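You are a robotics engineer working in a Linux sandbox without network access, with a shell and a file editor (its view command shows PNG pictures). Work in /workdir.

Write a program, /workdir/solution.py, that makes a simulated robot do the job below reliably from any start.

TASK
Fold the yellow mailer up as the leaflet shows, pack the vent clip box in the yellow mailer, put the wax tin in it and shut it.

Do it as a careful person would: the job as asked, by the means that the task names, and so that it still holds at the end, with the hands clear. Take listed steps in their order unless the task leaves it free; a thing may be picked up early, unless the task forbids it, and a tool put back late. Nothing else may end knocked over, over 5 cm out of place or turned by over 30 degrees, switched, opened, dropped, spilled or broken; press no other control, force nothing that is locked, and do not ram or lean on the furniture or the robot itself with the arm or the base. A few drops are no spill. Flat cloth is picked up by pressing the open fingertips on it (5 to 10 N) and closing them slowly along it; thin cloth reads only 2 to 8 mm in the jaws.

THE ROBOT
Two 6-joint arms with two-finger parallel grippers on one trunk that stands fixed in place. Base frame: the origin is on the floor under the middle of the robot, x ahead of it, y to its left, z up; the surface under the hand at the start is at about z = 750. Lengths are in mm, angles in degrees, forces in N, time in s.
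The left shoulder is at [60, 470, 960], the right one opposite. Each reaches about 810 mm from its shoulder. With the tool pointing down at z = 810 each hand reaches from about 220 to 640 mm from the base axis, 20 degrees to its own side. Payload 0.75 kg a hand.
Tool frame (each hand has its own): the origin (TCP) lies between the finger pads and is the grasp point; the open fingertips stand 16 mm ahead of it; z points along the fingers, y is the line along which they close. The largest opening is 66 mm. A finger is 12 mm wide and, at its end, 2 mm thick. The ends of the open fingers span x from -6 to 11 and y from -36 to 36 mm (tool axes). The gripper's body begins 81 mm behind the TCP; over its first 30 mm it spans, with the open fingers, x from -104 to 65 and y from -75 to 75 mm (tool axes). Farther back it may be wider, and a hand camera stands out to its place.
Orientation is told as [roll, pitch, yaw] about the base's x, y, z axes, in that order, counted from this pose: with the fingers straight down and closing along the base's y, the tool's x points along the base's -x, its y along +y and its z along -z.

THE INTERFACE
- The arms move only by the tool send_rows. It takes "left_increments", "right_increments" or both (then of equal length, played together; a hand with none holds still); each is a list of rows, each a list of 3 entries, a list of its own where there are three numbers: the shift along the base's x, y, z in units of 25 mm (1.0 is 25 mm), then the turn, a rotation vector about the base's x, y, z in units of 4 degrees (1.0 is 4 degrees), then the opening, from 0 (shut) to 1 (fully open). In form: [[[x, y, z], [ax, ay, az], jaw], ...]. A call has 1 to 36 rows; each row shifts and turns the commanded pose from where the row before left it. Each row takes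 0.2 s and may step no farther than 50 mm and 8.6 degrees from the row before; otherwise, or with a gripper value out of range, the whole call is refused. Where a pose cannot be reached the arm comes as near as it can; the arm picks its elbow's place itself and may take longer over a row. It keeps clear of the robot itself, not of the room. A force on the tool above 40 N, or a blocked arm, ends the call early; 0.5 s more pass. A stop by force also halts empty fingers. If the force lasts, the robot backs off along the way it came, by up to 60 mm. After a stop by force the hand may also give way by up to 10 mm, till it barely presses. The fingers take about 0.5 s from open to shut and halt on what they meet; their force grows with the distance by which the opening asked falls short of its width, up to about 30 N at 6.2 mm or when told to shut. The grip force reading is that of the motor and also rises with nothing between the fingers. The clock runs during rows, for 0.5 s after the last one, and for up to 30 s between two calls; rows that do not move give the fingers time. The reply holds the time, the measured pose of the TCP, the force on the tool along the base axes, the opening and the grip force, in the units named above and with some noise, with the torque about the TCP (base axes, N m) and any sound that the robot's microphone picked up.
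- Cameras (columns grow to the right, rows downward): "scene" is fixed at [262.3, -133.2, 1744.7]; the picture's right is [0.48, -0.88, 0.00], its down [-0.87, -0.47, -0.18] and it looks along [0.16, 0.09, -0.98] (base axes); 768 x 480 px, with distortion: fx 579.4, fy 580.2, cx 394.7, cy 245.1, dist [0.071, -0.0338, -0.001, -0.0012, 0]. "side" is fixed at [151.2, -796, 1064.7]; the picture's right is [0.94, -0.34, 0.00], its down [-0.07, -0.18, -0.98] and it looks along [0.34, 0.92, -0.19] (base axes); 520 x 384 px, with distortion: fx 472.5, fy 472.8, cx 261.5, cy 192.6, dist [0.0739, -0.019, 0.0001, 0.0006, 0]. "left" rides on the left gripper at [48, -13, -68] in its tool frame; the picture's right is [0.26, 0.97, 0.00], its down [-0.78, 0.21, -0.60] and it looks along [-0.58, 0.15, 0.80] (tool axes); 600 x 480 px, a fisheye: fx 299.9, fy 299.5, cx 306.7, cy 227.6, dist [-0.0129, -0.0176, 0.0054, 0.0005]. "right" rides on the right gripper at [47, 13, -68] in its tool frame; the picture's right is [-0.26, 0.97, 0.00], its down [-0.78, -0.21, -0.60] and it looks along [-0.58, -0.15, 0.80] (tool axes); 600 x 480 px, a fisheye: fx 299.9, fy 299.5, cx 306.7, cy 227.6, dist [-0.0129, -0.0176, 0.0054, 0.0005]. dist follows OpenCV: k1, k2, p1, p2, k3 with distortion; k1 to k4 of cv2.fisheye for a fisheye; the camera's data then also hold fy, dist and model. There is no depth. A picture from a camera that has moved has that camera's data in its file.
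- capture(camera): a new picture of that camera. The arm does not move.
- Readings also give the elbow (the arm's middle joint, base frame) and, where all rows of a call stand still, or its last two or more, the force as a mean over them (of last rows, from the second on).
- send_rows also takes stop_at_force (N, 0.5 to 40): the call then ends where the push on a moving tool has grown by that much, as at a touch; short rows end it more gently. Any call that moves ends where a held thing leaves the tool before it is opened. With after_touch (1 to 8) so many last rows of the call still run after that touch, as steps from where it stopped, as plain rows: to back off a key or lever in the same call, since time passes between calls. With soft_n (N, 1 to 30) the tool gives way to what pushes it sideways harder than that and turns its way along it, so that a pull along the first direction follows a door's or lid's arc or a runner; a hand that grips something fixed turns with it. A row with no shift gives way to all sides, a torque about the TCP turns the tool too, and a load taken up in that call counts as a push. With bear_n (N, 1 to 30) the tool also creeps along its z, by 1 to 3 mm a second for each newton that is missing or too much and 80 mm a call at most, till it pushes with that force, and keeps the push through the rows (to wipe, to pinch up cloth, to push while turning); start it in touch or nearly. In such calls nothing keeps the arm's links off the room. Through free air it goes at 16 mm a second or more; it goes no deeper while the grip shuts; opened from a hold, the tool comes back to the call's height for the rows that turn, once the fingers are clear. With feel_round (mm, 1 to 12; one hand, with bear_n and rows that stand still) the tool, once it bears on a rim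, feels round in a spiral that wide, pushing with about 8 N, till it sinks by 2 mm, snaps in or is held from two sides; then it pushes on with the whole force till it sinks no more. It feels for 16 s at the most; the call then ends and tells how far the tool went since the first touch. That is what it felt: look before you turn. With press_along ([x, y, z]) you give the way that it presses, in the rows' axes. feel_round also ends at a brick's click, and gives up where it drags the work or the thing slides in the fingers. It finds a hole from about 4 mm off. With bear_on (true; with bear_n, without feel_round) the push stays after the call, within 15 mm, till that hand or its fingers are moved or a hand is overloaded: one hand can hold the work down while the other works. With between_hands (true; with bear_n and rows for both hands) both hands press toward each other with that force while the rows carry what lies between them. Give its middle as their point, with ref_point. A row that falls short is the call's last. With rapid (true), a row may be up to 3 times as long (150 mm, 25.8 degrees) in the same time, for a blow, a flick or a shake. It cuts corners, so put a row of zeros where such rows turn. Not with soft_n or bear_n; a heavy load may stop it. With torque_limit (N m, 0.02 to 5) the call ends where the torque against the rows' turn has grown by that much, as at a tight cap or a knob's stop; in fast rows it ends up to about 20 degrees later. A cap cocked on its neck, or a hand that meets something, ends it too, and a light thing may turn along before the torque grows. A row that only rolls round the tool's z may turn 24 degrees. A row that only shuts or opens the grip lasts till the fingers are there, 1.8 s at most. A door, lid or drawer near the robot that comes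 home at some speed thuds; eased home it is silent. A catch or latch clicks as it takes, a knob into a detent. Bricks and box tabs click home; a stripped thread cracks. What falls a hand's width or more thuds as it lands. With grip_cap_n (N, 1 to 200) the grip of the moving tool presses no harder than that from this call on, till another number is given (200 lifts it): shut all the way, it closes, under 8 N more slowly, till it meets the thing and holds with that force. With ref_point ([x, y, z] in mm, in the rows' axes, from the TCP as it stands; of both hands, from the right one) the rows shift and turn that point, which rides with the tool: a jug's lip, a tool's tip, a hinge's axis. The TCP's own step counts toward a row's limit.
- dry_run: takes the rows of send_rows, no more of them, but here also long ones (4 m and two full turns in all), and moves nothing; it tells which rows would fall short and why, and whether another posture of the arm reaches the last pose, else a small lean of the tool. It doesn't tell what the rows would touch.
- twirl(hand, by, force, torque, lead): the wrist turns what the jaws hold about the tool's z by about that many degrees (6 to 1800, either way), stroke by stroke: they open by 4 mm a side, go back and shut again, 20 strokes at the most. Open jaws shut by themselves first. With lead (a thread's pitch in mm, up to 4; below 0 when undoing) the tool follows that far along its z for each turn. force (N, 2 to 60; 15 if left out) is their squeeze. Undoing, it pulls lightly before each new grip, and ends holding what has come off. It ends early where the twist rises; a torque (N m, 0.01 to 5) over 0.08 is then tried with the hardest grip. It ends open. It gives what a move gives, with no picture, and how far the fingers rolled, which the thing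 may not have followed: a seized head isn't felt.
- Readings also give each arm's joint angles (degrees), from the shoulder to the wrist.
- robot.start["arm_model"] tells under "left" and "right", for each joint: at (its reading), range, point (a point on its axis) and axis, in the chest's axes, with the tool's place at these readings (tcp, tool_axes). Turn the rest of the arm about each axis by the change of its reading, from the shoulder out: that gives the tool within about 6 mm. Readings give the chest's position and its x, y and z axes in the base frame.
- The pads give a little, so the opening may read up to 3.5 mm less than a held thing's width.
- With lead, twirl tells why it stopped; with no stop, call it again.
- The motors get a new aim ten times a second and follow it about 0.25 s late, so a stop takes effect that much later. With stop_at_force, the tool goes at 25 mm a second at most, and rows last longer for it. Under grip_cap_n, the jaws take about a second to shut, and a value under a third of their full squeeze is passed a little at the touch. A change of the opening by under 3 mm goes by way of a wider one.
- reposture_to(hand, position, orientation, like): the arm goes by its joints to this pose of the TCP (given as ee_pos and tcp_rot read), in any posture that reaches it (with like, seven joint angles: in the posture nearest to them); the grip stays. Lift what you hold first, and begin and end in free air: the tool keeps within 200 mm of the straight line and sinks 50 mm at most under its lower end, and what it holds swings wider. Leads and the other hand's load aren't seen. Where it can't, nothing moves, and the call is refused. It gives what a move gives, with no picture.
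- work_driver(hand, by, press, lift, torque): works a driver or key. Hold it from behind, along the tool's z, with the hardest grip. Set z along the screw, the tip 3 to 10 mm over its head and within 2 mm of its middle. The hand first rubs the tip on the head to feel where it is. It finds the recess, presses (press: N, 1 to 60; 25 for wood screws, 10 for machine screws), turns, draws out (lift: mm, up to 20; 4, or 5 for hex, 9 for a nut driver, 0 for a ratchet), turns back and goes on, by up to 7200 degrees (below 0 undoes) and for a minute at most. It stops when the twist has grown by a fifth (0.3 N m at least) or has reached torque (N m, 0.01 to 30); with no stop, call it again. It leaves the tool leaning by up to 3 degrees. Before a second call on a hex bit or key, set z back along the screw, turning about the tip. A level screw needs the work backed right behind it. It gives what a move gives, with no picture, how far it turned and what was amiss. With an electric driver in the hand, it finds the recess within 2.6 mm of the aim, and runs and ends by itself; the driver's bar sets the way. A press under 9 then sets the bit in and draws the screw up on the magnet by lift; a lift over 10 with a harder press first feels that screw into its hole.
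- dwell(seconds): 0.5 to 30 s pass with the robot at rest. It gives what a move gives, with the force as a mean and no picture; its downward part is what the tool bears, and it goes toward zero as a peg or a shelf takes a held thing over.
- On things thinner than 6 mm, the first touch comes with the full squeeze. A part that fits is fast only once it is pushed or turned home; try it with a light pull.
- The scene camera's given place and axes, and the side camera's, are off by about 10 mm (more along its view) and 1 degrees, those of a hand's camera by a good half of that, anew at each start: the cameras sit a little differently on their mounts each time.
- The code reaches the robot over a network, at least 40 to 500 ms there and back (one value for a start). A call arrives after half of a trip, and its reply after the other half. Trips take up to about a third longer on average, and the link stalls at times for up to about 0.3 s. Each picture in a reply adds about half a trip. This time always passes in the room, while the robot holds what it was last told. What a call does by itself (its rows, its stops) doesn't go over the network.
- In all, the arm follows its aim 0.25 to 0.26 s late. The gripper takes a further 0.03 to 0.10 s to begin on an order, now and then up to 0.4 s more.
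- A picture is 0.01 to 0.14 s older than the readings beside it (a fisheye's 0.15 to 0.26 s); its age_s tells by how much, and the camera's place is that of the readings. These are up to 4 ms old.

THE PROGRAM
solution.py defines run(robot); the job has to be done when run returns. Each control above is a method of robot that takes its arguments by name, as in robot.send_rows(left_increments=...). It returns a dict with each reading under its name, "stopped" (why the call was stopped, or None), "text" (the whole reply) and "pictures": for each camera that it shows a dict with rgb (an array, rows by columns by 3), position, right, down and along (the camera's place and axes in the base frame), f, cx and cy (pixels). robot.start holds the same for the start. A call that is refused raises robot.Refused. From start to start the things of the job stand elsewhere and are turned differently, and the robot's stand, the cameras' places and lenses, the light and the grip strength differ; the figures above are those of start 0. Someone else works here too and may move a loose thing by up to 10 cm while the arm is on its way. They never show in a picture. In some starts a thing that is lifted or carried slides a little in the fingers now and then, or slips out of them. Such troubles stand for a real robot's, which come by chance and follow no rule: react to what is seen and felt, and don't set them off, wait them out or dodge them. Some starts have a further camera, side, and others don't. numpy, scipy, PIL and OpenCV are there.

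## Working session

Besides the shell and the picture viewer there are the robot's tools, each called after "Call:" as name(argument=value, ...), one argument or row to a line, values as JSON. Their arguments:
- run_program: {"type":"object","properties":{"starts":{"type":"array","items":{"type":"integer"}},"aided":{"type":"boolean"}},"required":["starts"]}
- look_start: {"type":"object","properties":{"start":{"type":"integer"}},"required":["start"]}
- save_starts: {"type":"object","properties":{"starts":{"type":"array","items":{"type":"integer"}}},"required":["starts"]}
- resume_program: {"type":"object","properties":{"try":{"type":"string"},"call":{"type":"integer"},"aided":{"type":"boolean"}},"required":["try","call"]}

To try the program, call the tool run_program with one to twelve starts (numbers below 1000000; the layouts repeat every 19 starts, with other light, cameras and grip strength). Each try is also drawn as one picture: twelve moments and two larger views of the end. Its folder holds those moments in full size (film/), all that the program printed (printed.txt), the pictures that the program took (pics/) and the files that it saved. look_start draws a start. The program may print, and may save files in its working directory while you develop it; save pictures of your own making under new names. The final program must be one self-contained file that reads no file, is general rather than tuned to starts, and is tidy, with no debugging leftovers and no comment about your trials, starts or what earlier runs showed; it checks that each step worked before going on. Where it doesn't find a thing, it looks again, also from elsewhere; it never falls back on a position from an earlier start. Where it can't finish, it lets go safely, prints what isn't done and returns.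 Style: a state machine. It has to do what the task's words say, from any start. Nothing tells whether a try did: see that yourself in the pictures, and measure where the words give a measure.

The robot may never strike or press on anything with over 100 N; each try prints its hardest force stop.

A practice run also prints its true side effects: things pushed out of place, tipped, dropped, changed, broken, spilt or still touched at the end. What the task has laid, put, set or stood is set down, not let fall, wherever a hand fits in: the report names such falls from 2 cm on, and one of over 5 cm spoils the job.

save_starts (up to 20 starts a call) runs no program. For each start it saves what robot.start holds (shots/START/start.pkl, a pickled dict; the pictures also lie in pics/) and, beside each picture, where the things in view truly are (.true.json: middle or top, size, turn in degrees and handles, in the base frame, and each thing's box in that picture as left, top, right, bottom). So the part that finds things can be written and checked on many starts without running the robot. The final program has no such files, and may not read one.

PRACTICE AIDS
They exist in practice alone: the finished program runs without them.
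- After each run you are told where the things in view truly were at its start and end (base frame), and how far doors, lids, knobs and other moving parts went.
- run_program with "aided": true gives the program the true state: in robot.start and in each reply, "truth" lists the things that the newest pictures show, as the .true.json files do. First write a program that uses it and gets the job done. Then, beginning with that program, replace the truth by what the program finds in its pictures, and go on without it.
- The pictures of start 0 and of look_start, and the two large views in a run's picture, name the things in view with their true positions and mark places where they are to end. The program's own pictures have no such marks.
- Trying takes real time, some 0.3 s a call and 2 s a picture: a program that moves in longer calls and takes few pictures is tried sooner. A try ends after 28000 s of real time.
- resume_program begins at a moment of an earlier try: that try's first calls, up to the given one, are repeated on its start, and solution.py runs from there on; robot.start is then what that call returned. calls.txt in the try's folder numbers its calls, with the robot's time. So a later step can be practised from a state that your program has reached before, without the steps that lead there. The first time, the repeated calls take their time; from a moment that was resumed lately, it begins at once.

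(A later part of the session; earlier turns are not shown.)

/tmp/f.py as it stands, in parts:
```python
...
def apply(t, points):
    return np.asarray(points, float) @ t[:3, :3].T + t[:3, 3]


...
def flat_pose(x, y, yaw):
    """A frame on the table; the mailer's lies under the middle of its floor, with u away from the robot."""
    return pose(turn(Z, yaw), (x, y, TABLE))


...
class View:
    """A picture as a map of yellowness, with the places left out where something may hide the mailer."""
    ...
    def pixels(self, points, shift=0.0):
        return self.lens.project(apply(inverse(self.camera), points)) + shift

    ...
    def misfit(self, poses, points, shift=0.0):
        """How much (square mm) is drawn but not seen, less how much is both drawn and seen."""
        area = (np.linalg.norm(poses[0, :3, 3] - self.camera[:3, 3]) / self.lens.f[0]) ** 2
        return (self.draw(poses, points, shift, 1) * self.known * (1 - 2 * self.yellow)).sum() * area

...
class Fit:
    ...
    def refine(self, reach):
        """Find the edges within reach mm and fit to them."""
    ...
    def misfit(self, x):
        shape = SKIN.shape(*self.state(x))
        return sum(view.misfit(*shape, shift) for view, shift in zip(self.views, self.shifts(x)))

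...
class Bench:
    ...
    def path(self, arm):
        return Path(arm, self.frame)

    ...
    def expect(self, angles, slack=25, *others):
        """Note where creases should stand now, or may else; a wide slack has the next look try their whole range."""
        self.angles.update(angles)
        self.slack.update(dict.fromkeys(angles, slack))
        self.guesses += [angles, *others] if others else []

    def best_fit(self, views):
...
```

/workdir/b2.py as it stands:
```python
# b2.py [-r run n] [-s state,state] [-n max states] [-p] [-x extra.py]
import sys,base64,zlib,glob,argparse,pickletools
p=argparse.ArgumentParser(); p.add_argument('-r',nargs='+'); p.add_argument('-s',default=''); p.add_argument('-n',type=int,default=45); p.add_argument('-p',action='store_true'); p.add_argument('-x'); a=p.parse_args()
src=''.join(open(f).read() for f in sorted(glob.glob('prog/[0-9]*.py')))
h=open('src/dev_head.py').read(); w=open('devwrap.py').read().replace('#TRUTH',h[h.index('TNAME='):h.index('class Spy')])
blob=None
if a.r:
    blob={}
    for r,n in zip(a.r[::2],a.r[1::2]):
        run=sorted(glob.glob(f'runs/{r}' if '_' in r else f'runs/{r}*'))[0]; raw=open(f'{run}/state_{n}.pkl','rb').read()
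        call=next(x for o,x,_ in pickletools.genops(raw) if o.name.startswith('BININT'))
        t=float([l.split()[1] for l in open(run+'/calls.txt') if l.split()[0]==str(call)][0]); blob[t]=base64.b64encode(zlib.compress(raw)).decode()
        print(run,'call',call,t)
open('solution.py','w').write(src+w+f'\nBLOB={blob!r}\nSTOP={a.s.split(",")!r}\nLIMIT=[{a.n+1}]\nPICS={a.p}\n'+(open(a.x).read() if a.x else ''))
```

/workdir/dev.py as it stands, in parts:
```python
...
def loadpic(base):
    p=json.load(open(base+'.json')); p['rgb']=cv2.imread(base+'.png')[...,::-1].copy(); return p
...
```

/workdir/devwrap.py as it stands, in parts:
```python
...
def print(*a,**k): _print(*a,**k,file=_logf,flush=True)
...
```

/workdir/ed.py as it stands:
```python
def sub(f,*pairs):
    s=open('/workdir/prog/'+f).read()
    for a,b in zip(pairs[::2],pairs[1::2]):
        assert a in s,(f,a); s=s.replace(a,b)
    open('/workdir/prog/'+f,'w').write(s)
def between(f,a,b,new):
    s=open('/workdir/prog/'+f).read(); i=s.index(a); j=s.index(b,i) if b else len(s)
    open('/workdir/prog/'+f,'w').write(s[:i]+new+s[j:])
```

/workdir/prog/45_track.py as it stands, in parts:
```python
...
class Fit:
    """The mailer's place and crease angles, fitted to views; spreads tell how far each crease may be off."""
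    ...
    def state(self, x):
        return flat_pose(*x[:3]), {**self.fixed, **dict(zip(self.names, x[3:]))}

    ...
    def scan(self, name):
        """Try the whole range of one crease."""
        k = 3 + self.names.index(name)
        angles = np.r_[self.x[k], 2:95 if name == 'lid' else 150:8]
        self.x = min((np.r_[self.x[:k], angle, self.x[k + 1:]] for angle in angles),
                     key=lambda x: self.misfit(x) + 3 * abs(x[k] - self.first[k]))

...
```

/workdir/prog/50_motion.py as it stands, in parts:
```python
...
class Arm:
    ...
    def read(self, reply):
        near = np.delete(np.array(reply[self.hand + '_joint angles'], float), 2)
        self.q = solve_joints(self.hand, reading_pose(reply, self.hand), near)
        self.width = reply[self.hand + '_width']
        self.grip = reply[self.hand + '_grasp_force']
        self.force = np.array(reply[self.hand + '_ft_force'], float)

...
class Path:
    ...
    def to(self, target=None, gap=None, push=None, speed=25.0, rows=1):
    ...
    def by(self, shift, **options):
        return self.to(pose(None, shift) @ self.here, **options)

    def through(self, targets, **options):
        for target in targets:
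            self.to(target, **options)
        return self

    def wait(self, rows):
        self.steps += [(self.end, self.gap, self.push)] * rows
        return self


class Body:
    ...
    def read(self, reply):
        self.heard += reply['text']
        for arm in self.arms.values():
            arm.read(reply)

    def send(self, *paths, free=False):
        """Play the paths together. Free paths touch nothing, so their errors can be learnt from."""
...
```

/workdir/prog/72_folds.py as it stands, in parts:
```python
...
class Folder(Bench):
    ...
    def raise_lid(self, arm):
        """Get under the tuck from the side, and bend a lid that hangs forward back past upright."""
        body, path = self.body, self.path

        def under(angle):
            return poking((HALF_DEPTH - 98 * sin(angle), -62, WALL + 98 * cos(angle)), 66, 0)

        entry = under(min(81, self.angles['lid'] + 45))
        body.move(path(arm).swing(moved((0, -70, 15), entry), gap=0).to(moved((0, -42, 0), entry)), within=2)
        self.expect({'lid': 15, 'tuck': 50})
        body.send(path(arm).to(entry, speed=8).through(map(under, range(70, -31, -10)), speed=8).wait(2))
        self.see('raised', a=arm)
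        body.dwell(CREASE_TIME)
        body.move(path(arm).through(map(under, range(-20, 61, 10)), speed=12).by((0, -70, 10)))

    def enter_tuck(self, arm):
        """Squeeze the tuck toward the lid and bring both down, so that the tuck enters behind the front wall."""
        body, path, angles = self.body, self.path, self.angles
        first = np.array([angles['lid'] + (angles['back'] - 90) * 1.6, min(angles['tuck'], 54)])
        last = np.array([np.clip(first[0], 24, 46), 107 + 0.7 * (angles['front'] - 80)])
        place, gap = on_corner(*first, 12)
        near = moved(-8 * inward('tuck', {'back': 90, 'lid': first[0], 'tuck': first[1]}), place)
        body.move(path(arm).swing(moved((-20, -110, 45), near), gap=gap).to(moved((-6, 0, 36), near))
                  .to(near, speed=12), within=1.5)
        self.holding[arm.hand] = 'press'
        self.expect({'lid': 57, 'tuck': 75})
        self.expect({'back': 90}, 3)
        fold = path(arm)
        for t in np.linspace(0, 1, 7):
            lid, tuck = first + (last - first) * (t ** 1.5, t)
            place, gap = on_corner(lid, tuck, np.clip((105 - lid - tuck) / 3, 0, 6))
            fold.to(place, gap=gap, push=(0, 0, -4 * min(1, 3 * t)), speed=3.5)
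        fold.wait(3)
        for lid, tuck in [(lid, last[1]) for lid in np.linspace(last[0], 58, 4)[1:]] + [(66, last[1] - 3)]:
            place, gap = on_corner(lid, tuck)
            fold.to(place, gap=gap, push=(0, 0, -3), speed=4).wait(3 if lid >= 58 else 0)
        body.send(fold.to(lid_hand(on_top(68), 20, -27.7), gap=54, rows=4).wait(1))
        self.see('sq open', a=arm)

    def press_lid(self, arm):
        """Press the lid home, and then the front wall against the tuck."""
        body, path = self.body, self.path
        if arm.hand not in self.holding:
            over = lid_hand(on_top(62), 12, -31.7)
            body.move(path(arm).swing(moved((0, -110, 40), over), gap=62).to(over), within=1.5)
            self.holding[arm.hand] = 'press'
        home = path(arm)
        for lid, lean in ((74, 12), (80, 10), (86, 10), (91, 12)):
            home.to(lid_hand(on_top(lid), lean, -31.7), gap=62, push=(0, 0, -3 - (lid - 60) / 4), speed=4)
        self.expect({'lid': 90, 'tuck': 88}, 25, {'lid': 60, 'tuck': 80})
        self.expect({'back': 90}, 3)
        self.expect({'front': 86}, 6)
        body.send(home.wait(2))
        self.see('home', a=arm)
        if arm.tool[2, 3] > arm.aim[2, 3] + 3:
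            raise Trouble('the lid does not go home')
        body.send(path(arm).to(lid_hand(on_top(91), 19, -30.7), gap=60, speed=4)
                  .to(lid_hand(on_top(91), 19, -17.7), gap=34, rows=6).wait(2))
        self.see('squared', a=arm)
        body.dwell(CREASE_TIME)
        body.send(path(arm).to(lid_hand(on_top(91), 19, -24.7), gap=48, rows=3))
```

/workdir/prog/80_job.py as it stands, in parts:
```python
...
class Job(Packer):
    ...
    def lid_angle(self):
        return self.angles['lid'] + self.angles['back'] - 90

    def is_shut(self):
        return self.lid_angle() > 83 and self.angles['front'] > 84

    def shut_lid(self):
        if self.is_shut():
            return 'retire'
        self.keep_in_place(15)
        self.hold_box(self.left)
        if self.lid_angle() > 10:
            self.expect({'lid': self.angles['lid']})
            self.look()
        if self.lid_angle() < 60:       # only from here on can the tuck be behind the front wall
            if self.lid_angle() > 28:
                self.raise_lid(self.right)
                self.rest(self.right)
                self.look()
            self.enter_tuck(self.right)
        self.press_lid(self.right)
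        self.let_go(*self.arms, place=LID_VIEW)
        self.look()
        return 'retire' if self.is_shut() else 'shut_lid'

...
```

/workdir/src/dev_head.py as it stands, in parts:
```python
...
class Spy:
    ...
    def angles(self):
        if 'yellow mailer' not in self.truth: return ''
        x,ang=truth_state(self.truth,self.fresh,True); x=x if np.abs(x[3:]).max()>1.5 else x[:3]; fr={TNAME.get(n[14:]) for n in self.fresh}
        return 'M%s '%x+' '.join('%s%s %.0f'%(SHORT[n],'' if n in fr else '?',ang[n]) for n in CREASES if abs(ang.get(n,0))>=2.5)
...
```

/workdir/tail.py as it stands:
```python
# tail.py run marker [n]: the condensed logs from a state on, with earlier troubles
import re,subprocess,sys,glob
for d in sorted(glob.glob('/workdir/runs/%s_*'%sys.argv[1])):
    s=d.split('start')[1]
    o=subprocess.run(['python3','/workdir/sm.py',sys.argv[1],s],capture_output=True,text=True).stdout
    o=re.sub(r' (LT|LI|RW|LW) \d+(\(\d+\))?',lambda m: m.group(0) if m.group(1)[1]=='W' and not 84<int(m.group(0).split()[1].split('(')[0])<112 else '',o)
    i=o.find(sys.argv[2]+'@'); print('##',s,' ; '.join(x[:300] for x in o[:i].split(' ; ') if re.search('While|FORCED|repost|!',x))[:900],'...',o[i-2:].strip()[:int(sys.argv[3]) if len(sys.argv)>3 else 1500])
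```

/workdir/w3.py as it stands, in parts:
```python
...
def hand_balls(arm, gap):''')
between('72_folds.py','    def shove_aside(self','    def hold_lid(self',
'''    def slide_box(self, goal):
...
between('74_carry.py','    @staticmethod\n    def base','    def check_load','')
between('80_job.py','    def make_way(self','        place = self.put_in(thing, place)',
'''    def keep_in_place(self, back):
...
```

```bash
cd /workdir && python3 tail.py 064 shl; grep -h "^   hold \|^   home " runs/064*/log.txt | cut -c1-46 | tr '\n' ';'
```

```text
## 115  ... 24shl@343 <squeezed> <slid> |[15 1 0] FORCED deep hold <hold> <sq open> M[-10 -3 -2] LID 12 TUCK 80 While shutting the lid: the lid does not go home. ; 25shl@363 |[1 -4 -17] F 84 LID -2 TUCK 79 <squeezed> <slid> |[16 -0 0] F 84 <hold> <sq open> M[-5 -0 -3] LID 59 TUCK 102 <squared> M[-6 0 -3] F 89 B? 91 LID 92 |[12 0 -3] e[2 0 0] F 89 LID 91 TUCK 86 ; 26.retire@400 The mailer is folded, packed and shut. end t910
## 116  ... 23shl@341 <squeezed> <slid> M[-3 -2 -0] |[14 -1 -0] e[2 1 0] <hold> <sq open> M[-2 -2 -0] LID 65 TUCK 99 <squared> M[-2 -2 -0] F 89 B? 91 LID 92 |[14 -4 0] F 88 LID 90 TUCK 86 ; 24.retire@371 The mailer is folded, packed and shut. end t822
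## 118 2mar@25 aside vent clip box [422.5 334.5 -90. ] [564. 292.] 34 box left [422 342 -90] 0.88 true[422 338 758 -89] ! 50 left hand out of reach, approached as far as the arm can: row 36 (row 36: joint 6 at its end (1 is at the shoulder); short by 1.0 mm and 3.0 degrees) ; 21pab@303 FORCED flip [ 28.9 -10.6  97.2  -2.8  93.5  27.4] [ 29.1 -10.8  97.   -2.6 -40.2  26.9] While packing the vent clip box: FORCED flip. ; 22pab@305 reposture [32.2, -7.5, 0.0, 95.7, -0.1, 92.4, 31.9] None |[1 4 -1] |[1 4 -1] e[-2 0 -0] <put> M[2 -0 -0] |[2 3 -1] packed [-0.3 30.8 -0.7] ... 28shl@442 <squeezed> <slid> |[19 2 -0] <hold> <sq open> LID 67 TUCK 98 <squared> F 89 B? 91 LID 92 |[18 2 -0] F 89 LID 92 TUCK 89 ; 29.retire@478 The mailer is folded, packed and shut. end t1111
## 122 20pat@279 ! 289 stopped in row 9 (right hand): the held thing left the tool; the commanded pose is now the measured one While packing the wax tin: the wax tin is not in the fingers. ... 26shl@395 <squeezed> <slid> |[16 -0 1] <hold> FORCED shallow tuck <sq open> F 81 LID 71 TUCK 71 While shutting the lid: the lid does not go home. ; 27shl@415 |[17 -2 1] F 82 LID 47 TUCK 57 <hold> TUCK 48 |[16 -4 1] F 83 LID 47 TUCK 57(48) <raised> M[3 -1 1] TILT[3 -2 0] B 81 LID -23 TUCK 39 |[23 -6 5] F 82 LID 2(-4) TUCK 132(40) <sq open> M[24 -5 7] LID 87 TUCK 2 <squared> M[21 -6 6] F 80 B? 83 LID 103 TUCK -38 |[40 -16 11] F 80 LID 65 TUCK 87(-3) ; 28shl@457 <squeezed> <slid> |[17 -1 -0] F 80 <hold> TUCK -3 |[15 -0 0] e[-2 0 1] F 80 LID 64 TUCK 84(-3) <raised> M[3 -0 -0] LID -20 TUCK -3 |[16 -2 1] e[-3 0 1] F 82 LID -6 TUCK -2 <sq open> M[3 -1 -0] LID 64 TUCK -6 <squared> M[3 -1 -1] F 82 B? 91 LID 96 TUCK -62 |[17 -8 1] F 82 LID 59 TUCK 92 ; 29shl@501 <hold> TUCK -25 |[15 -8 1] e[-2 -0 1] F 84 LID 60 TUCK 92(-25) <raised> M[3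 0 -0] B 82 LID -21 TUCK -25 | q0.60[17 -8 2] e[-2 -0 1] F 83 LID -8 TUCK 76(-25) <sq open> M[-1 -1 -2] LID? -5 TUCK? -25 <squared> F 82 B? 81 LID? -5 | q0.55[17 -9 0] F 82 LID 27 TUCK 76 ; 30shl@533 <hold> LID -6 TUCK -25 | q0.60[15 -9 1] e[-2 -1 1] F 84 LID -7 TUCK 79(-25) <sq open> LID? -5 TUCK? -25 <squared> F 82 B? 82 LID? -5 |[16 -10 -0] F 82 LID -7 TUCK 96 ; 31shl@555 <hold> TUCK -25 <sq open> LID? -4 TUCK? -25 <squared> F 82 B? 82 LID? -4 |[15 -11 -0] F 83 LID -7 TUCK 101 Not done: shutting the lid, taking the hands away. end t1407
## 123  ... 25shl@361 <squeezed> <slid> |[17 1 -0] <hold> <sq open> LID 66 TUCK 98 While shutting the lid: FORCED after enter. ; 26shl@382 |[16 -0 -1] LID 36 TUCK 124 LW 79(94) <hold> TUCK 65 |[16 -1 -1] LID 35 TUCK 126(65) LW 78(94) <raised> M[7 -3 4] B 80 LID -18 TUCK 45 RT 78 | q0.62[25 -4 4] LID 8(-3) TUCK 134(51) RT 82(78) <sq open> LID? -3 TUCK? 51 RT 78 <squared> F 80 B? 80 LID? -3 RT 78 |[25 -4 4] e[2 0 -0] F 79 LID -5 TUCK 98 RT 82(78) ; 27shl@425 <hold> TUCK 74 RT 78 <sq open> LID 66 TUCK 98 RT 78 <squared> F 89 B? 91 LID 92 RT 78 |[26 -4 4] F 89 LID 90 TUCK 88 RT 82(78) ; 28.retire@445 The mailer is folded, packed and shut. end t948
## 125  ... 25shl@383 <squeezed> <slid> |[16 -1 1] <hold> FORCED shallow tuck <sq open> F 81 LID 71 TUCK 69 While shutting the lid: the lid does not go home. ; 26shl@405 |[16 -2 -0] F 83 LID 46 TUCK 80 <hold> M[-1 -2 -0] TUCK 47 |[16 -4 -0] F 82 LID 45 TUCK 66(47) <raised> M[3 -2 2] TILT[3 -2 0] B 83 LID -24 TUCK 39 |[23 -6 3] F 81 LID 4(-5) TUCK 129(39) <sq open> M[21 1 8] LID 87 TUCK 14 <squared> M[16 -2 5] F 80 B? 84 LID 103 TUCK -39 |[41 -9 8] F 79 LID 63 TUCK 87 ; 27shl@446 <squeezed> <slid> M[3 -0 -0] |[17 -0 -0] F 80 <hold> TUCK -3 |[17 0 -0] F 80 LID 62 TUCK 84(-3) <raised> LID -21 TUCK -3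 |[18 -1 0] F 81 LID -7 TUCK -2 <sq open> LID 62 TUCK -5 <squared> F 82 B? 91 LID 96 TUCK -63 |[17 -3 -1] F 82 LID 59 TUCK 93 ; 28shl@490 <hold> TUCK -26 <hold> TUCK -26 |[17 -5 -1] F 82 LID 57 TUCK 94(-26) <raised> LID -25 TUCK -26 |[18 -5 -1] F 81 LID -9 TUCK 1(-26) <sq open> M[-3 -3 -1] LID? -7 TUCK? -26 <squared> M[-24 -9 -14] F 80 B 85 LID? -4 |[-0 -73 -10] F 79 LID -5 TUCK 109(-26) ; 29shl@527 <squeezed> RW 65 <slid> RW 65 |[17 -0 1] F 81 <hold> TUCK -26 RW 65 <sq open> M[-1 -2 -1] LID? -9 TUCK? -26 RW 65 <squared> M[-1 -2 -1] F 80 B? 85 LID? -8 |[17 -2 0] F 81 LID -9 TUCK 86 ; 30shl@559 <hold> TUCK -26 RW 65 <sq open> LID? -4 TUCK? -26 RW 65 <squared> F 81 B? 84 LID? -6 |[17 -3 0] F 81 LID -8 TUCK 114 Not done: shutting the lid, taking the hands away. end t1244
   hold      [-7 79 67] F[-2 2 19] w50.0 @357 ;   home      [-11 -40 64] F[12 2 24] w62.4 @36;   hold      [-8 88 67] F[-1 -0 21] w50.0 @384;   home      [-41 -29 54] F[0 -3 18] w62.8 @39;   hold      [-6 90 67] F[-4 3 22] w50.1 @355;   home      [-43 -31 54] F[-1 -0 18] w62.7 @3;   hold      [-5 90 67] F[-2 3 21] w50.0 @460 ;   home      [-41 -30 55] F[-4 -8 20] w62.7 @4;   hold      [-6 89 68] F[-1 2 21] w50.2 @409 ;   home      [-42 -26 63] F[-3 -6 29] w62.1 @4;   hold      [-5 91 65] F[-2 1 22] w49.9 @427 ;   home      [-41 -32 48] F[3 2 10] w62.8 @448;   hold      [-7 90 68] F[-2 3 21] w49.9 @471 ;   home      [-42 -30 53] F[1 0 16] w62.5 @492;   hold      [-6 88 68] F[-2 4 21] w50.2 @505 ;   home      [-50 -35 41] F[0 1 3] w62.1 @524 ;   hold      [-7 88 68] F[-3 3 21] w50.0 @537 ;   home      [-50 -34 41] F[2 2 3] w62.1 @546 ;   hold      [-5 91 66] F[-1 2 22] w49.9 @562 ;   home      [-49 -35 40] F[1 1 3] w64.6 @568 ;   hold      [-8 90 67] F[-2 3 22] w49.5 @378;   hold      [-6 90 67] F[-3 4 23] w49.9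 @394 ;   home      [-52 -33 41] F[1 0 4] w61.7 @416 ;   hold      [-5 90 67] F[-4 5 22] w49.8 @429 ;   home      [-41 -30 55] F[-1 -5 20] w61.8 @4;   hold      [-7 89 68] F[-2 2 20] w49.9 @399;   home      [-42 -27 61] F[-4 -6 29] w62.0 @4;   hold      [-5 91 66] F[-3 2 23] w49.9 @417 ;   home      [-43 -29 50] F[2 2 12] w62.7 @437;   hold      [-6 90 68] F[-4 4 23] w50.1 @462 ;   home      [-43 -28 52] F[2 3 13] w62.9 @481;   hold      [-6 92 66] F[-2 1 20] w50.2 @495 ;   hold      [-6 88 68] F[-4 3 22] w49.7 @499 ;   home      [-35 -33 53] F[5 2 17] w60.8 @518;   hold      [-7 91 66] F[-2 4 18] w50.2 @543 ;   home      [-49 -36 40] F[2 2 4] w61.8 @550 ;   hold      [-7 89 68] F[-1 2 20] w50.0 @565 ;   home      [-50 -34 41] F[1 1 3] w62.1 @571 ;
```

```bash
cd /workdir && cat n4.py | head -30; sed -n 1,158p prog/45_track.py; python3 - <<'E'
exec(open('pg.py').read())
for r in ('115','116','118','123'):
    R=pickle.load(open('runs/064_start%s/rec.pkl'%r,'rb'))
    x=[x for x in R if x['kind']=='look'][-1]
    print(r,x['call'],{k:(round(x['truth'][1].get(k,0)),k in x['truth'][2]) for k in('back','lid','tuck','front','right wing','left wing')})
E
ls runs/064_start115/film; tail -12 runs/064_start115/calls.txt
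```

```text
exec(open('pg.py').read())
np.set_printoptions(precision=1,suppress=True,linewidth=200)
from multiprocessing import Pool
def one(d):
    fs=sorted(glob.glob(d+'/pics/*.png'),key=lambda f:int(os.path.basename(f).split('_')[0])); fs=[f for f in fs if not os.path.basename(f).startswith('000')]
    o=d[5:]
    for h in HANDS:
        shots=[(loadpic(f[:-4]),65.8) for f in fs if f.endswith(h+'.png')][:5]
        m,share=fit_fingers(shots,NOMINAL_MOUNT[h]); lens=Lens(shots[0][0])
        pts=np.array([finger_section(65.8,s,b).mean(0) for s in(1,-1) for b in range(6,32,2)])
        px=lens.project(apply(inverse(m),pts)).round().astype(int)
        v=np.array([smoothed(p,.7)[...,:2].mean(2)[px[:,1],px[:,0]] for p,_ in shots])
        y=np.median([np.percentile(smoothed(p,.7)[...,:2].mean(2),80) for p,_ in shots])
        o+='  %s %.2f fing %.0f/%.0f bright %.0f %s'%(h[0],share,np.median(v),np.percentile(v,90),y,m[:3,3])
    return o
with Pool(4) as P:
    for o in P.map(one,sorted(glob.glob('runs/06[01]*'))): print(o)


# ---------------------------------------------------------------- following the mailer as it is folded

class Skin:
    """The card's surface as facets: both faces of each panel and its edges, in short pieces."""

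    def __init__(self):
        points, owners, facets = [], [], []
        for owner, (name, (_, _, _, outline)) in enumerate(PANELS.items()):
            ring = np.concatenate([np.linspace(a, b, math.ceil(np.linalg.norm(b - a) / 14), endpoint=False)
                                   for a, b in zip(outline, np.roll(outline, -1, 0))])
            low = len(points) + np.arange(len(ring))
            high = low + len(ring)
            points += [np.r_[p, z] for z in (0, CARD) for p in ring]
            owners += [owner] * 2 * len(ring)
            facets += [(low, -Z, False), (high, Z, False)]
            sense = np.sign(cv2.contourArea(ring.astype(np.float32), oriented=True))
            for i, j in enumerate(np.roll(np.arange(len(ring)), -1)):
                normal = sense * np.cross(unit(np.r_[ring[j] - ring[i], 0]), Z)
                cut = all(outside(other, (ring[i] + ring[j]) / 2 + normal[:2]) > 0 for other in PANELS)
                facets.append(([low[i], low[j], high[j], high[i]], normal, cut and abs(normal[0]) > 0.5))
        self.points, self.owners = np.array(points), np.array(owners)
        self.corners = [np.array(facet[0]) for facet in facets]
        self.normals, self.fluted = np.array([f[1] for f in facets]), np.array([f[2] for f in facets])
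        self.centres = np.array([self.points[corners].mean(0) for corners in self.corners])
        self.facet_owners = self.owners[[corners[0] for corners in self.corners]]
        sides = np.array([corners for corners in self.corners if len(corners) == 4])
        self.edges = np.r_[sides[:, :2], sides[:, 2:]]

    def shape(self, frame, angles):
        """The panels' poses and the skin's points in the base frame."""
        poses = frame @ np.array(list(panel_poses(angles).values()))
        own = poses[self.owners]
        return poses, np.einsum('nij,nj->ni', own[:, :3, :3], self.points) + own[:, :3, 3]

    def seen_from(self, eye, poses):
        """The facets that face the eye, and among them the dark fluted edges that nothing hides."""
        eyes = np.array([apply(inverse(t), eye) for t in poses])
        facing_eye = ((eyes[self.facet_owners] - self.centres) * self.normals).sum(1) > 0
        dark = np.flatnonzero(facing_eye & self.fluted)
        own = poses[self.facet_owners[dark]]
        spots = np.einsum('nij,nj->ni', own[:, :3, :3], self.centres[dark] + self.normals[dark]) + own[:, :3, 3]
        clear = np.ones(len(dark), bool)
        for name, t, e in zip(PANELS, poses, eyes):
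            p = apply(inverse(t), spots)
            share = (CARD / 2 - p[:, 2]) / (e[2] - p[:, 2] + 1e-9)
            clear &= (share < 0) | (share > 1) | (outside(name, p + (e - p) * share[:, None]) > 0)
        return np.flatnonzero(facing_eye), dark[clear]


SKIN = Skin()


class View:
    """A picture as a map of yellowness, with the places left out where something may hide the mailer."""

    def __init__(self, picture, camera):
        self.lens, self.camera = Lens(picture), camera
        self.sway = 2.0 if self.lens.fisheye else 0.1       # by how many pixels the whole picture may be off
        rgb = smoothed(picture, 0.5)
        pure, value, chroma = purity(rgb), rgb.max(2), np.maximum(rgb[..., 1] - rgb[..., 2], 1)
        self.yellow = np.clip((pure - 0.22) / 0.25, 0, 1)
        if not self.lens.fisheye:
            self.yellow *= np.clip(chroma / cv2.morphologyEx(chroma, cv2.MORPH_CLOSE, disc(2)) * 1.1, 0, 1)
        bright = np.percentile(value[pure > 0.4], 80) if (pure > 0.4).any() else 255
        foreign = ((value < 0.42 * bright) & (pure < 0.42)) | ((value < 0.7 * bright) & (pure < 0.09))
        foreign |= (rgb[..., 0] > 1.9 * rgb[..., 1]) & (pure < 0.3)
        width = 3 if self.lens.fisheye else 1
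        foreign = cv2.morphologyEx(foreign.astype(np.uint8), cv2.MORPH_OPEN, disc(width))
        self.known = 1 - cv2.dilate(foreign, disc(width + 1)).astype(np.float32)

    def pixels(self, points, shift=0.0):
        return self.lens.project(apply(inverse(self.camera), points)) + shift

    def draw(self, poses, points, shift=0.0, zoom=2):
        """The yellowness that this view would show."""
        fixed = np.round(((self.pixels(points, shift) + 0.5) * zoom - 0.5) * 16).astype(np.int32)
        canvas = np.zeros(np.multiply(self.yellow.shape, zoom), np.uint8)
        for facets, shade in zip(SKIN.seen_from(self.camera[:3, 3], poses), (255, 100)):
            for facet in facets:
                cv2.fillPoly(canvas, [fixed[SKIN.corners[facet]]], shade, shift=4)
        return cv2.resize(canvas, self.yellow.shape[::-1], interpolation=cv2.INTER_AREA).astype(np.float32) / 255

    def misfit(self, poses, points, shift=0.0):
        """How much (square mm) is drawn but not seen, less how much is both drawn and seen."""
        area = (np.linalg.norm(poses[0, :3, 3] - self.camera[:3, 3]) / self.lens.f[0]) ** 2
        return (self.draw(poses, points, shift, 1) * self.known * (1 - 2 * self.yellow)).sum() * area

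    def match(self, poses, points, shift, reach):
        """For the edges that show in the drawing: where they are in the picture, within reach mm."""
        a, b = (self.pixels(points, shift)[SKIN.edges[:, k]] for k in (0, 1))
        length = np.linalg.norm(b - a, axis=1)
        middle, normal = (a + b) / 2, (b - a)[:, ::-1] * (1, -1) / np.maximum(length, 1e-6)[:, None]
        drawn = across(self.draw(poses, points, shift), middle, normal, 6)
        edges = np.flatnonzero((np.abs(drawn[:, 4] - drawn[:, 8]) > 0.55) & (length > 2)
                               & (across(self.known, middle, normal, 1).min(1) > 0.5 if reach < 4 else True))
        if not len(edges):
            return edges, middle[edges], normal[edges], 0
        drawn, middle, normal = drawn[edges], middle[edges], normal[edges]
        drawn -= drawn.mean(1, keepdims=True)
        steps = max(4, round(2 * reach * self.lens.f[0] / np.linalg.norm(points.mean(0) - self.camera[:3, 3])))
        seen, known = (np.lib.stride_tricks.sliding_window_view(across(image, middle, normal, steps + 6), 13, 1)
                       for image in (self.yellow, self.known))
        score = np.einsum('nst,nt->ns', seen, drawn) / (drawn ** 2).sum(1, keepdims=True)
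        rows = np.arange(len(edges))
        k = (np.minimum(score, 1.2) * (known.min(2) > 0.5) - 0.4 * np.linspace(-1, 1, 2 * steps + 1) ** 2).argmax(1)
        k = np.clip(k, 1, 2 * steps - 1)
        for _ in range(2):
            k = np.clip(k + np.argmax([score[rows, k + d] for d in (-1, 0, 1)], 0) - 1, 1, 2 * steps - 1)
        low, top, high = (score[rows, k + d] for d in (-1, 0, 1))
        good = (top > 0.25) & (top >= low) & (top >= high) & (known[rows, k].min(1) > 0.5)
        offset = (k - steps + 0.5 * (low - high) / np.minimum(low - 2 * top + high, -1e-4)) / 2
        in_sight = (known[:, steps].min(1) > 0.5).sum()
        return edges[good], (middle + normal * offset[:, None])[good], normal[good], in_sight


def across(image, middles, normals, steps):
    """The image along each normal, so many half pixels to either side."""
    at = (middles[:, None] + normals[:, None] * (np.arange(-steps, steps + 1) / 2)[:, None]).astype(np.float32)
    return cv2.remap(image, at[..., 0], at[..., 1], cv2.INTER_LINEAR)


class Fit:
    """The mailer's place and crease angles, fitted to views; spreads tell how far each crease may be off."""

    def __init__(self, views, frame, angles, spreads):
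        self.views, self.fixed, self.names = views, dict(angles), list(spreads)
        self.first = np.r_[flat_place(frame), [angles[name] for name in spreads], np.zeros(2 * len(views))]
        self.spread = np.r_[30, 30, 10, list(spreads.values()), np.repeat([view.sway for view in views], 2)]
        self.x = self.first.copy()
        self.share = self.count = self.merit = 0

    def state(self, x):
        return flat_pose(*x[:3]), {**self.fixed, **dict(zip(self.names, x[3:]))}

    def shifts(self, x):
        return x[3 + len(self.names):].reshape(-1, 2)

    def refine(self, reach):
        """Find the edges within reach mm and fit to them."""
        shape = SKIN.shape(*self.state(self.x))
        found = [view.match(*shape, shift, reach) for view, shift in zip(self.views, self.shifts(self.x))]

        def errors(x):
            points = SKIN.shape(*self.state(x))[1]
            return np.concatenate([((view.pixels(points[SKIN.edges[edges]], shift).mean(1) - pixels) * normals).sum(1)
                                   for view, shift, (edges, pixels, normals, _)
                                   in zip(self.views, self.shifts(x), found)])

        error = errors(self.x)
        slopes = np.array([errors(self.x + step) - error for step in np.eye(len(self.x)) * 0.1]) * 10
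        change, scale = np.zeros(len(self.x)), max(0.7, reach / 5)
        for k in range(10):
            weighted = slopes / (1 + ((error + change @ slopes) / (scale * max(1, 4 - k))) ** 2) / max(1.5, scale) ** 2
            normal = weighted @ slopes.T + np.diag(self.spread ** -2.0)
            change = np.linalg.solve(normal, -weighted @ error - (self.x - self.first) / self.spread ** 2)
        self.x = self.x + change
115 400 {'back': (89, False), 'lid': (83, False), 'tuck': (88, False), 'front': (89, False), 'right wing': (96, True), 'left wing': (89, True)}
116 371 {'back': (91, False), 'lid': (93, False), 'tuck': (88, False), 'front': (89, False), 'right wing': (93, True), 'left wing': (95, True)}
118 478 {'back': (89, False), 'lid': (95, False), 'tuck': (88, False), 'front': (90, False), 'right wing': (96, True), 'left wing': (96, True)}
123 445 {'back': (88, False), 'lid': (93, False), 'tuck': (88, False), 'front': (90, False), 'right wing': (95, True), 'left wing': (94, True)}
00_0s.png
01_111s.png
02_344s.png
03_442s.png
04_550s.png
05_627s.png
06_716s.png
07_786s.png
08_820s.png
09_845s.png
10_880s.png
11_910s.png
390 880.3 s send_rows
391 880.4 s capture
392 883.5 s send_rows
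393 883.6 s capture
394 891.4 s dwell
395 893.1 s send_rows
396 895.4 s send_rows
397 900.4 s send_rows
398 900.5 s capture
399 900.7 s capture
400 900.9 s capture
401 909.5 s send_rows
```

```bash
cd /workdir && cat m4.py; cat > rf.py <<'E'
# helpers: refit a recorded look
exec(open('pg.py').read())
np.set_printoptions(precision=1,suppress=True,linewidth=200)
def picmap(d):
    calls=[l.split() for l in open(d+'/calls.txt') if 'capture' in l]
    files=sorted((f for f in glob.glob(d+'/pics/*.png') if not os.path.basename(f).startswith('000')),key=lambda f:int(os.path.basename(f).split('_')[0]))
    return {int(c[0]):f for c,f in zip(calls,files)}
def looks(d): return [x for x in pickle.load(open(d+'/rec.pkl','rb')) if x['kind']=='look']
def views(d,x):
    m=picmap(d); return [View(loadpic(m[x['call']-2+i][:-4]),c) for i,c in enumerate(x['cameras'])]
E
python3 - <<'E'
exec(open('rf.py').read())
o=[]
for r in ('115','116'):
    d='runs/064_start'+r; x=looks(d)[-1]; m=picmap(d)
    o.append(np.hstack([cv2.resize(cv2.imread(m[x['call']-2+i])[s],(480,360),interpolation=cv2.INTER_CUBIC) for i,s in enumerate((np.s_[270:405,300:480],np.s_[210:435,150:450],np.s_[210:435,150:450]))]))
cv2.imwrite('pics/m1.png',np.vstack(o))
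E
```

```text
import sys
exec(open('pg.py').read())
r=sys.argv[1]; ims=[]
for a in sys.argv[2:]:
    c,*box=a.split(':'); im=callpic(r,int(c))['rgb']
    if box: x,y,w=map(int,box); im=im[y:y+int(w*.8),x:x+w]
    ims.append(cv2.resize(im,(int(im.shape[1]*380/im.shape[0]),380),interpolation=cv2.INTER_CUBIC))
rows=[np.hstack(ims[i:i+3]) for i in range(0,len(ims),3)]; W=max(x.shape[1] for x in rows)
cv2.imwrite('pics/m1.png',np.vstack([np.pad(x,((0,0),(0,W-x.shape[1]),(0,0))) for x in rows])[...,::-1])
```

View /workdir/pics/m1.png

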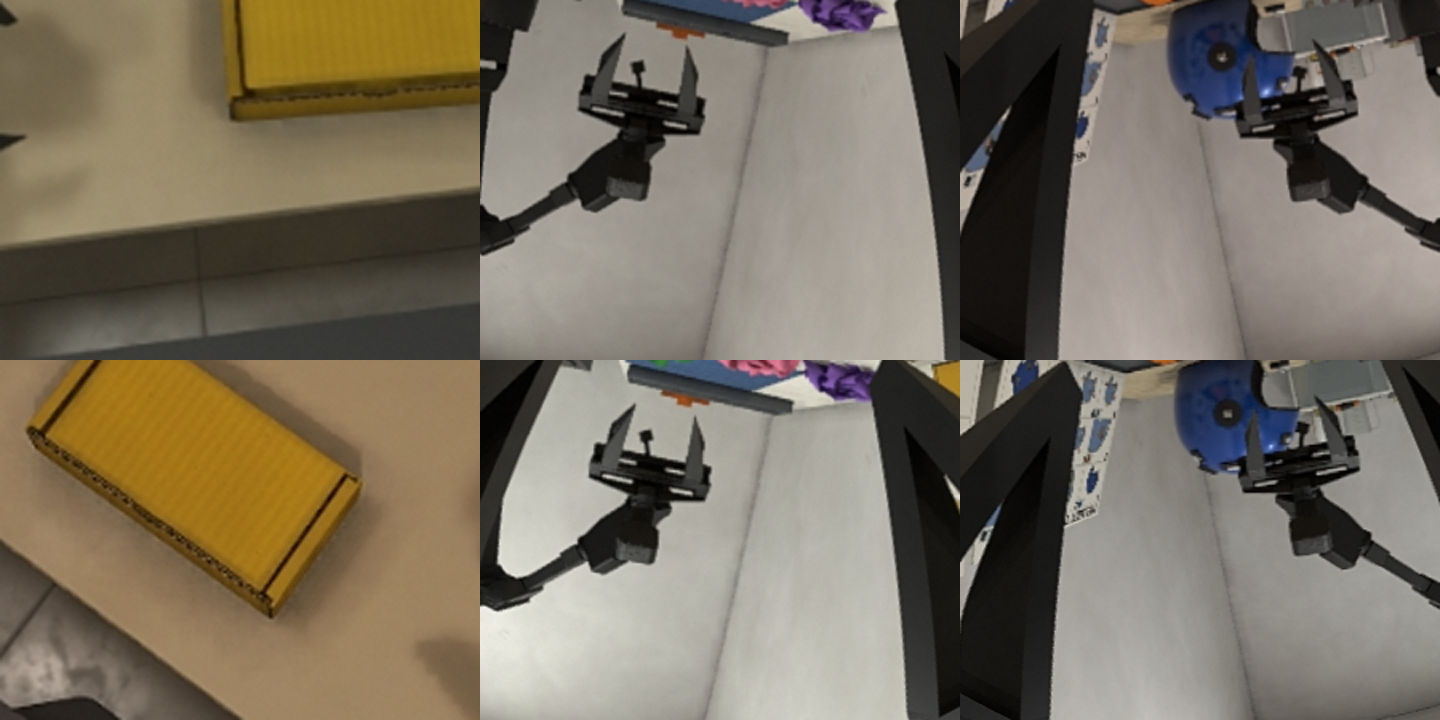

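```bash
cd /workdir && python3 - <<'E'
exec(open('rf.py').read())
o=[]
for r in ('115','116'):
    d='runs/064_start'+r; x=looks(d)[-1]; m=picmap(d); V=views(d,x)
    F=flat_pose(*x['x'][:3]); A={**x['angles'],**dict(zip(x['slack'],x['x'][3:]))}
    row=[]
    for i in (1,2):
        im=cv2.imread(m[x['call']-2+i]); c=V[i].pixels(apply(F,np.array([[0,0,45.]])))[0].astype(int); s=np.s_[max(0,c[1]-70):max(0,c[1]-70)+140,c[0]-110:c[0]+110]
        row.append(cv2.resize(im[s][::-1,::-1],(600,380),interpolation=cv2.INTER_CUBIC))
    o.append(np.hstack(row))
    for lid in (70,76,80,84,88,92,96):
        f=Fit(V,F,{**A,'lid':lid,'tuck':88+max(0,90-lid)*.4},{**{k:3 for k in x['slack']},'lid':.1}); 
        for reach in (5,3): f.refine(reach)
        print(r,lid,f.count,'%.2f'%f.share,round(f.misfit(f.x)),end=' | ')
    print()
cv2.imwrite('pics/m1.png',np.vstack(o))
E
```

```text
115 70 238 0.93 -53292 | 115 76 245 0.92 -53756 | 115 80 250 0.93 -54122 | 115 84 263 0.96 -54287 | 115 88 249 0.92 -54134 | 115 92 246 0.94 -54142 | 115 96 248 0.94 -54127 | 
116 70 215 0.76 -48963 | 116 76 248 0.82 -49670 | 116 80 243 0.88 -50100 | 116 84 245 0.92 -50460 | 116 88 269 0.99 -50760 | 116 92 248 0.99 -50686 | 116 96 261 0.99 -50661 | 
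```

View /workdir/pics/m1.png

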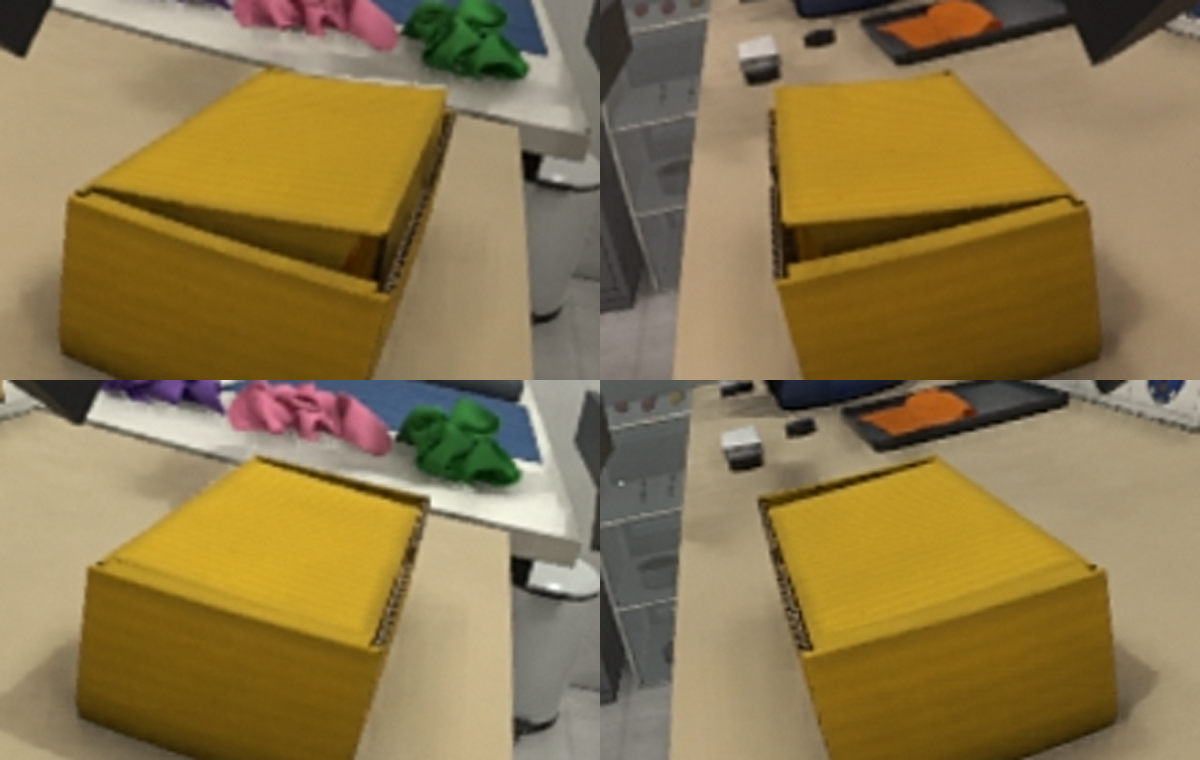

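```bash
cd /workdir && python3 - <<'E'
from ed import *
sub('45_track.py',"angles = np.r_[self.x[k], 2:95 if name == 'lid' else 150:8]","angles = np.r_[self.x[k], 2:{'lid': 95, 'tuck': 110}.get(name, 150):8]")
sub('72_folds.py',"""        self.expect({'lid': 15, 'tuck': 50})
        body.send(path(arm).to(entry, speed=8).through(map(under, range(70, -31, -10)), speed=8).wait(2))
""","""        self.expect({'lid': 2, 'tuck': 48}, 12, {'lid': self.angles['lid'], 'tuck': 60})
        self.expect({'back': 84}, 6)
        body.send(path(arm).to(entry, speed=8).through(map(under, np.linspace(first, -22, 10)), speed=8).wait(2))
""","""        entry = under(min(81, self.angles['lid'] + 45))
""","""        first = min(81, self.angles['lid'] + 45)
        entry = under(first)
""","range(-20, 61, 10)), speed=12).by((0, -70, 10)))","range(-10, 51, 10)), speed=12).by((0, -70, 10)))",
"25, {'lid': 60, 'tuck': 80})","25, {'lid': 81, 'tuck': 92}, {'lid': 50, 'tuck': 50})",
'''"""Get under the tuck from the side, and bend a lid that hangs forward back past upright."""''','''"""Get under the tuck from the side and push it up, which bends the lid and the tuck back for a new try."""''',
"""        self.expect({'lid': 57, 'tuck': 75})
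""","""        self.expect({'lid': 35, 'tuck': 65}, 25, {'lid': 63, 'tuck': 100}, {'lid': 0, 'tuck': 80})
""")
sub('80_job.py',"if self.lid_angle() > 28:","if self.lid_angle() > 28 or self.angles['tuck'] > 66:","self.lid_angle() > 83 and","self.lid_angle() > 85 and")
E
cat > n7.py <<'E'
exec(open('rf.py').read())
from multiprocessing import Pool
class B(Bench):
    def __init__(s,x): s.frame=x['frame']; s.angles=dict(x['angles']); s.slack=dict(x['slack']); s.guesses=[]
def one(a):
    d,call,kind=a; x=[l for l in looks(d) if l['call']==call][0]; b=B(x)
    if kind=='raised': b.expect({'lid': 2, 'tuck': 48}, 12, {'lid': 45, 'tuck': 60}); b.expect({'back':84},6)
    elif kind=='end': b.expect({'lid': 90, 'tuck': 88}, 25, {'lid': 81, 'tuck': 92}, {'lid': 50, 'tuck': 50})
    elif kind=='enter': b.expect({'lid': 35, 'tuck': 65}, 25, {'lid': 63, 'tuck': 100}, {'lid': 0, 'tuck': 80})
    f=b.best_fit(views(d,x)); A=f.state(f.x)[1]; t=x['truth'][1]
    return '%s %d %s %.2f '%(d[5:],call,kind,f.share)+' '.join('%s %.0f(%.0f)'%(k,A[k],t.get(k,0)) for k in('back','lid','tuck','front'))+' sum %.0f'%(A['lid']+A['back']-90)
jobs=[]
for d in sorted(glob.glob('runs/06[0234]_*')):
    L=[l for l in looks(d) if l['state']=='shut_lid']; log=open(d+'/log.txt').read().split('\n')
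    for i,l in enumerate(log):
        if l.startswith('   look'):
            c=int(l.split()[0][4:]); prev=[p for p in log[:i] if not p.startswith(('==','While','   !'))][-1].split()[0]
            k={'raised':'raised','squared':'end','home':'end','sq':'enter'}.get(prev)
            if k and not(d[5:]in('064_start122','064_start125') and c>455) and not (d[5:] in('063_start115',)): jobs.append((d,c,k))
with Pool(4) as P:
    for o in P.map(one,jobs): print(o)
E
time python3 n7.py
```

```text
multiprocessing.pool.RemoteTraceback: 
"""
Traceback (most recent call last):
  File "/workdir/n7.py", line 10, in one
    f=b.best_fit(views(d,x)); A=f.state(f.x)[1]; t=x['truth'][1]
                 ~~~~~^^^^^
  File "<string>", line 10, in views
KeyError: 444
"""

The above exception was the direct cause of the following exception:

Traceback (most recent call last):
  File "/workdir/n7.py", line 21, in <module>
    for o in P.map(one,jobs): print(o)
             ~~~~~^^^^^^^^^^
KeyError: 444

real	0m45.206s
user	1m23.407s
sys	0m0.767s
```

```bash
cd /workdir && sed -i "s/in('063_start115',)/in('063_start115','063_start118')/" n7.py && time python3 n7.py
```

```text
060_start10 385 end 0.95 back 89(88) lid 90(96) tuck 88(88) front 90(89) sum 88
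060_start12 393 end 0.89 back 92(91) lid 88(93) tuck 91(88) front 89(89) sum 91
060_start13 411 end 0.95 back 89(88) lid 90(95) tuck 86(88) front 89(89) sum 89
060_start16 413 end 0.96 back 89(89) lid 89(95) tuck 90(88) front 89(89) sum 88
060_start3 394 end 0.93 back 88(88) lid 90(95) tuck 86(88) front 90(90) sum 88
060_start5 449 end 0.92 back 92(91) lid 88(92) tuck 92(88) front 89(89) sum 91
060_start6 391 end 0.89 back 92(92) lid 90(92) tuck 87(88) front 89(90) sum 92
060_start7 375 end 0.94 back 90(89) lid 88(94) tuck 90(88) front 89(90) sum 88
062_start116 343 end 0.96 back 87(86) lid 90(97) tuck 90(88) front 89(90) sum 87
062_start123 390 end 0.97 back 92(91) lid 90(92) tuck 87(88) front 89(89) sum 92
062_start125 424 end 0.87 back 92(91) lid 90(92) tuck 87(88) front 89(89) sum 92
062_start129 411 end 0.85 back 87(87) lid 88(96) tuck 89(88) front 90(89) sum 86
062_start132 421 end 0.91 back 88(87) lid 92(97) tuck 91(88) front 89(89) sum 90
063_start114 452 end 0.93 back 90(89) lid 90(94) tuck 85(88) front 90(89) sum 90
063_start116 365 end 0.99 back 89(89) lid 89(95) tuck 92(88) front 89(89) sum 88
063_start122 391 end 0.87 back 93(92) lid 49(50) tuck 50(34) front 86(91) sum 53
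063_start122 413 end 0.89 back 93(91) lid 51(53) tuck 53(52) front 91(92) sum 53
063_start122 432 end 0.87 back 92(91) lid 53(55) tuck 47(47) front 91(90) sum 55
063_start122 462 end 0.87 back 93(91) lid 52(55) tuck 51(49) front 91(91) sum 55
063_start122 483 end 0.86 back 92(91) lid 53(55) tuck 52(58) front 90(91) sum 55
063_start123 406 enter 0.96 back 92(92) lid 63(62) tuck 99(101) front 83(82) sum 65
063_start123 461 end 0.95 back 87(86) lid 92(97) tuck 91(86) front 91(92) sum 89
063_start125 443 end 0.95 back 90(89) lid 92(95) tuck 88(88) front 89(90) sum 92
063_start132 462 end 0.93 back 91(89) lid 94(94) tuck 86(88) front 89(89) sum 95
064_start115 370 end 0.87 back 90(90) lid -2(-3) tuck 79(99) front 84(84) sum -2
064_start115 400 end 0.96 back 90(89) lid 83(83) tuck 92(88) front 89(89) sum 83
064_start116 371 end 0.99 back 91(91) lid 90(93) tuck 86(88) front 88(89) sum 91
064_start118 478 end 0.97 back 89(89) lid 92(95) tuck 89(88) front 89(90) sum 91
064_start122 422 end 0.90 back 93(91) lid 47(47) tuck 57(35) front 82(82) sum 49
064_start122 440 raised 0.84 back 84(81) lid -8(-4) tuck 42(40) front 82(82) sum -15
064_start123 389 enter 0.90 back 92(91) lid 35(36) tuck 64(98) front 81(80) sum 37
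064_start123 407 raised 0.81 back 83(80) lid -7(-3) tuck 53(51) front 80(80) sum -14
064_start123 425 end 0.82 back 82(80) lid -5(-3) tuck 98(51) front 79(80) sum -13
064_start123 445 end 0.96 back 89(88) lid 90(93) tuck 88(88) front 89(90) sum 89
064_start125 412 end 0.94 back 93(92) lid 45(45) tuck 55(34) front 83(83) sum 48
064_start125 431 raised 0.80 back 85(83) lid -8(-5) tuck 40(39) front 82(82) sum -12
064_start125 446 end 0.87 back 85(83) lid 63(63) tuck 124(-39) front 80(80) sum 58
real	0m46.047s
user	1m26.859s
sys	0m0.812s
```

```bash
cd /workdir && python3 - <<'E'
from ed import *
sub('80_job.py',"return self.lid_angle() > 85 and self.angles['front'] > 84","return self.angles['lid'] > 85.5 and self.lid_angle() > 83 and self.angles['front'] > 84")
E
sed -i "1s/.*/LAY={(349,65):'W',(367,-27):'C1',(351,-79):'E',(353,0):'W',(357,-109):'E'}/" x3.py; python3 b2.py -p -x x3.py && python3 -m py_compile solution.py
```

```text
(no output)
```

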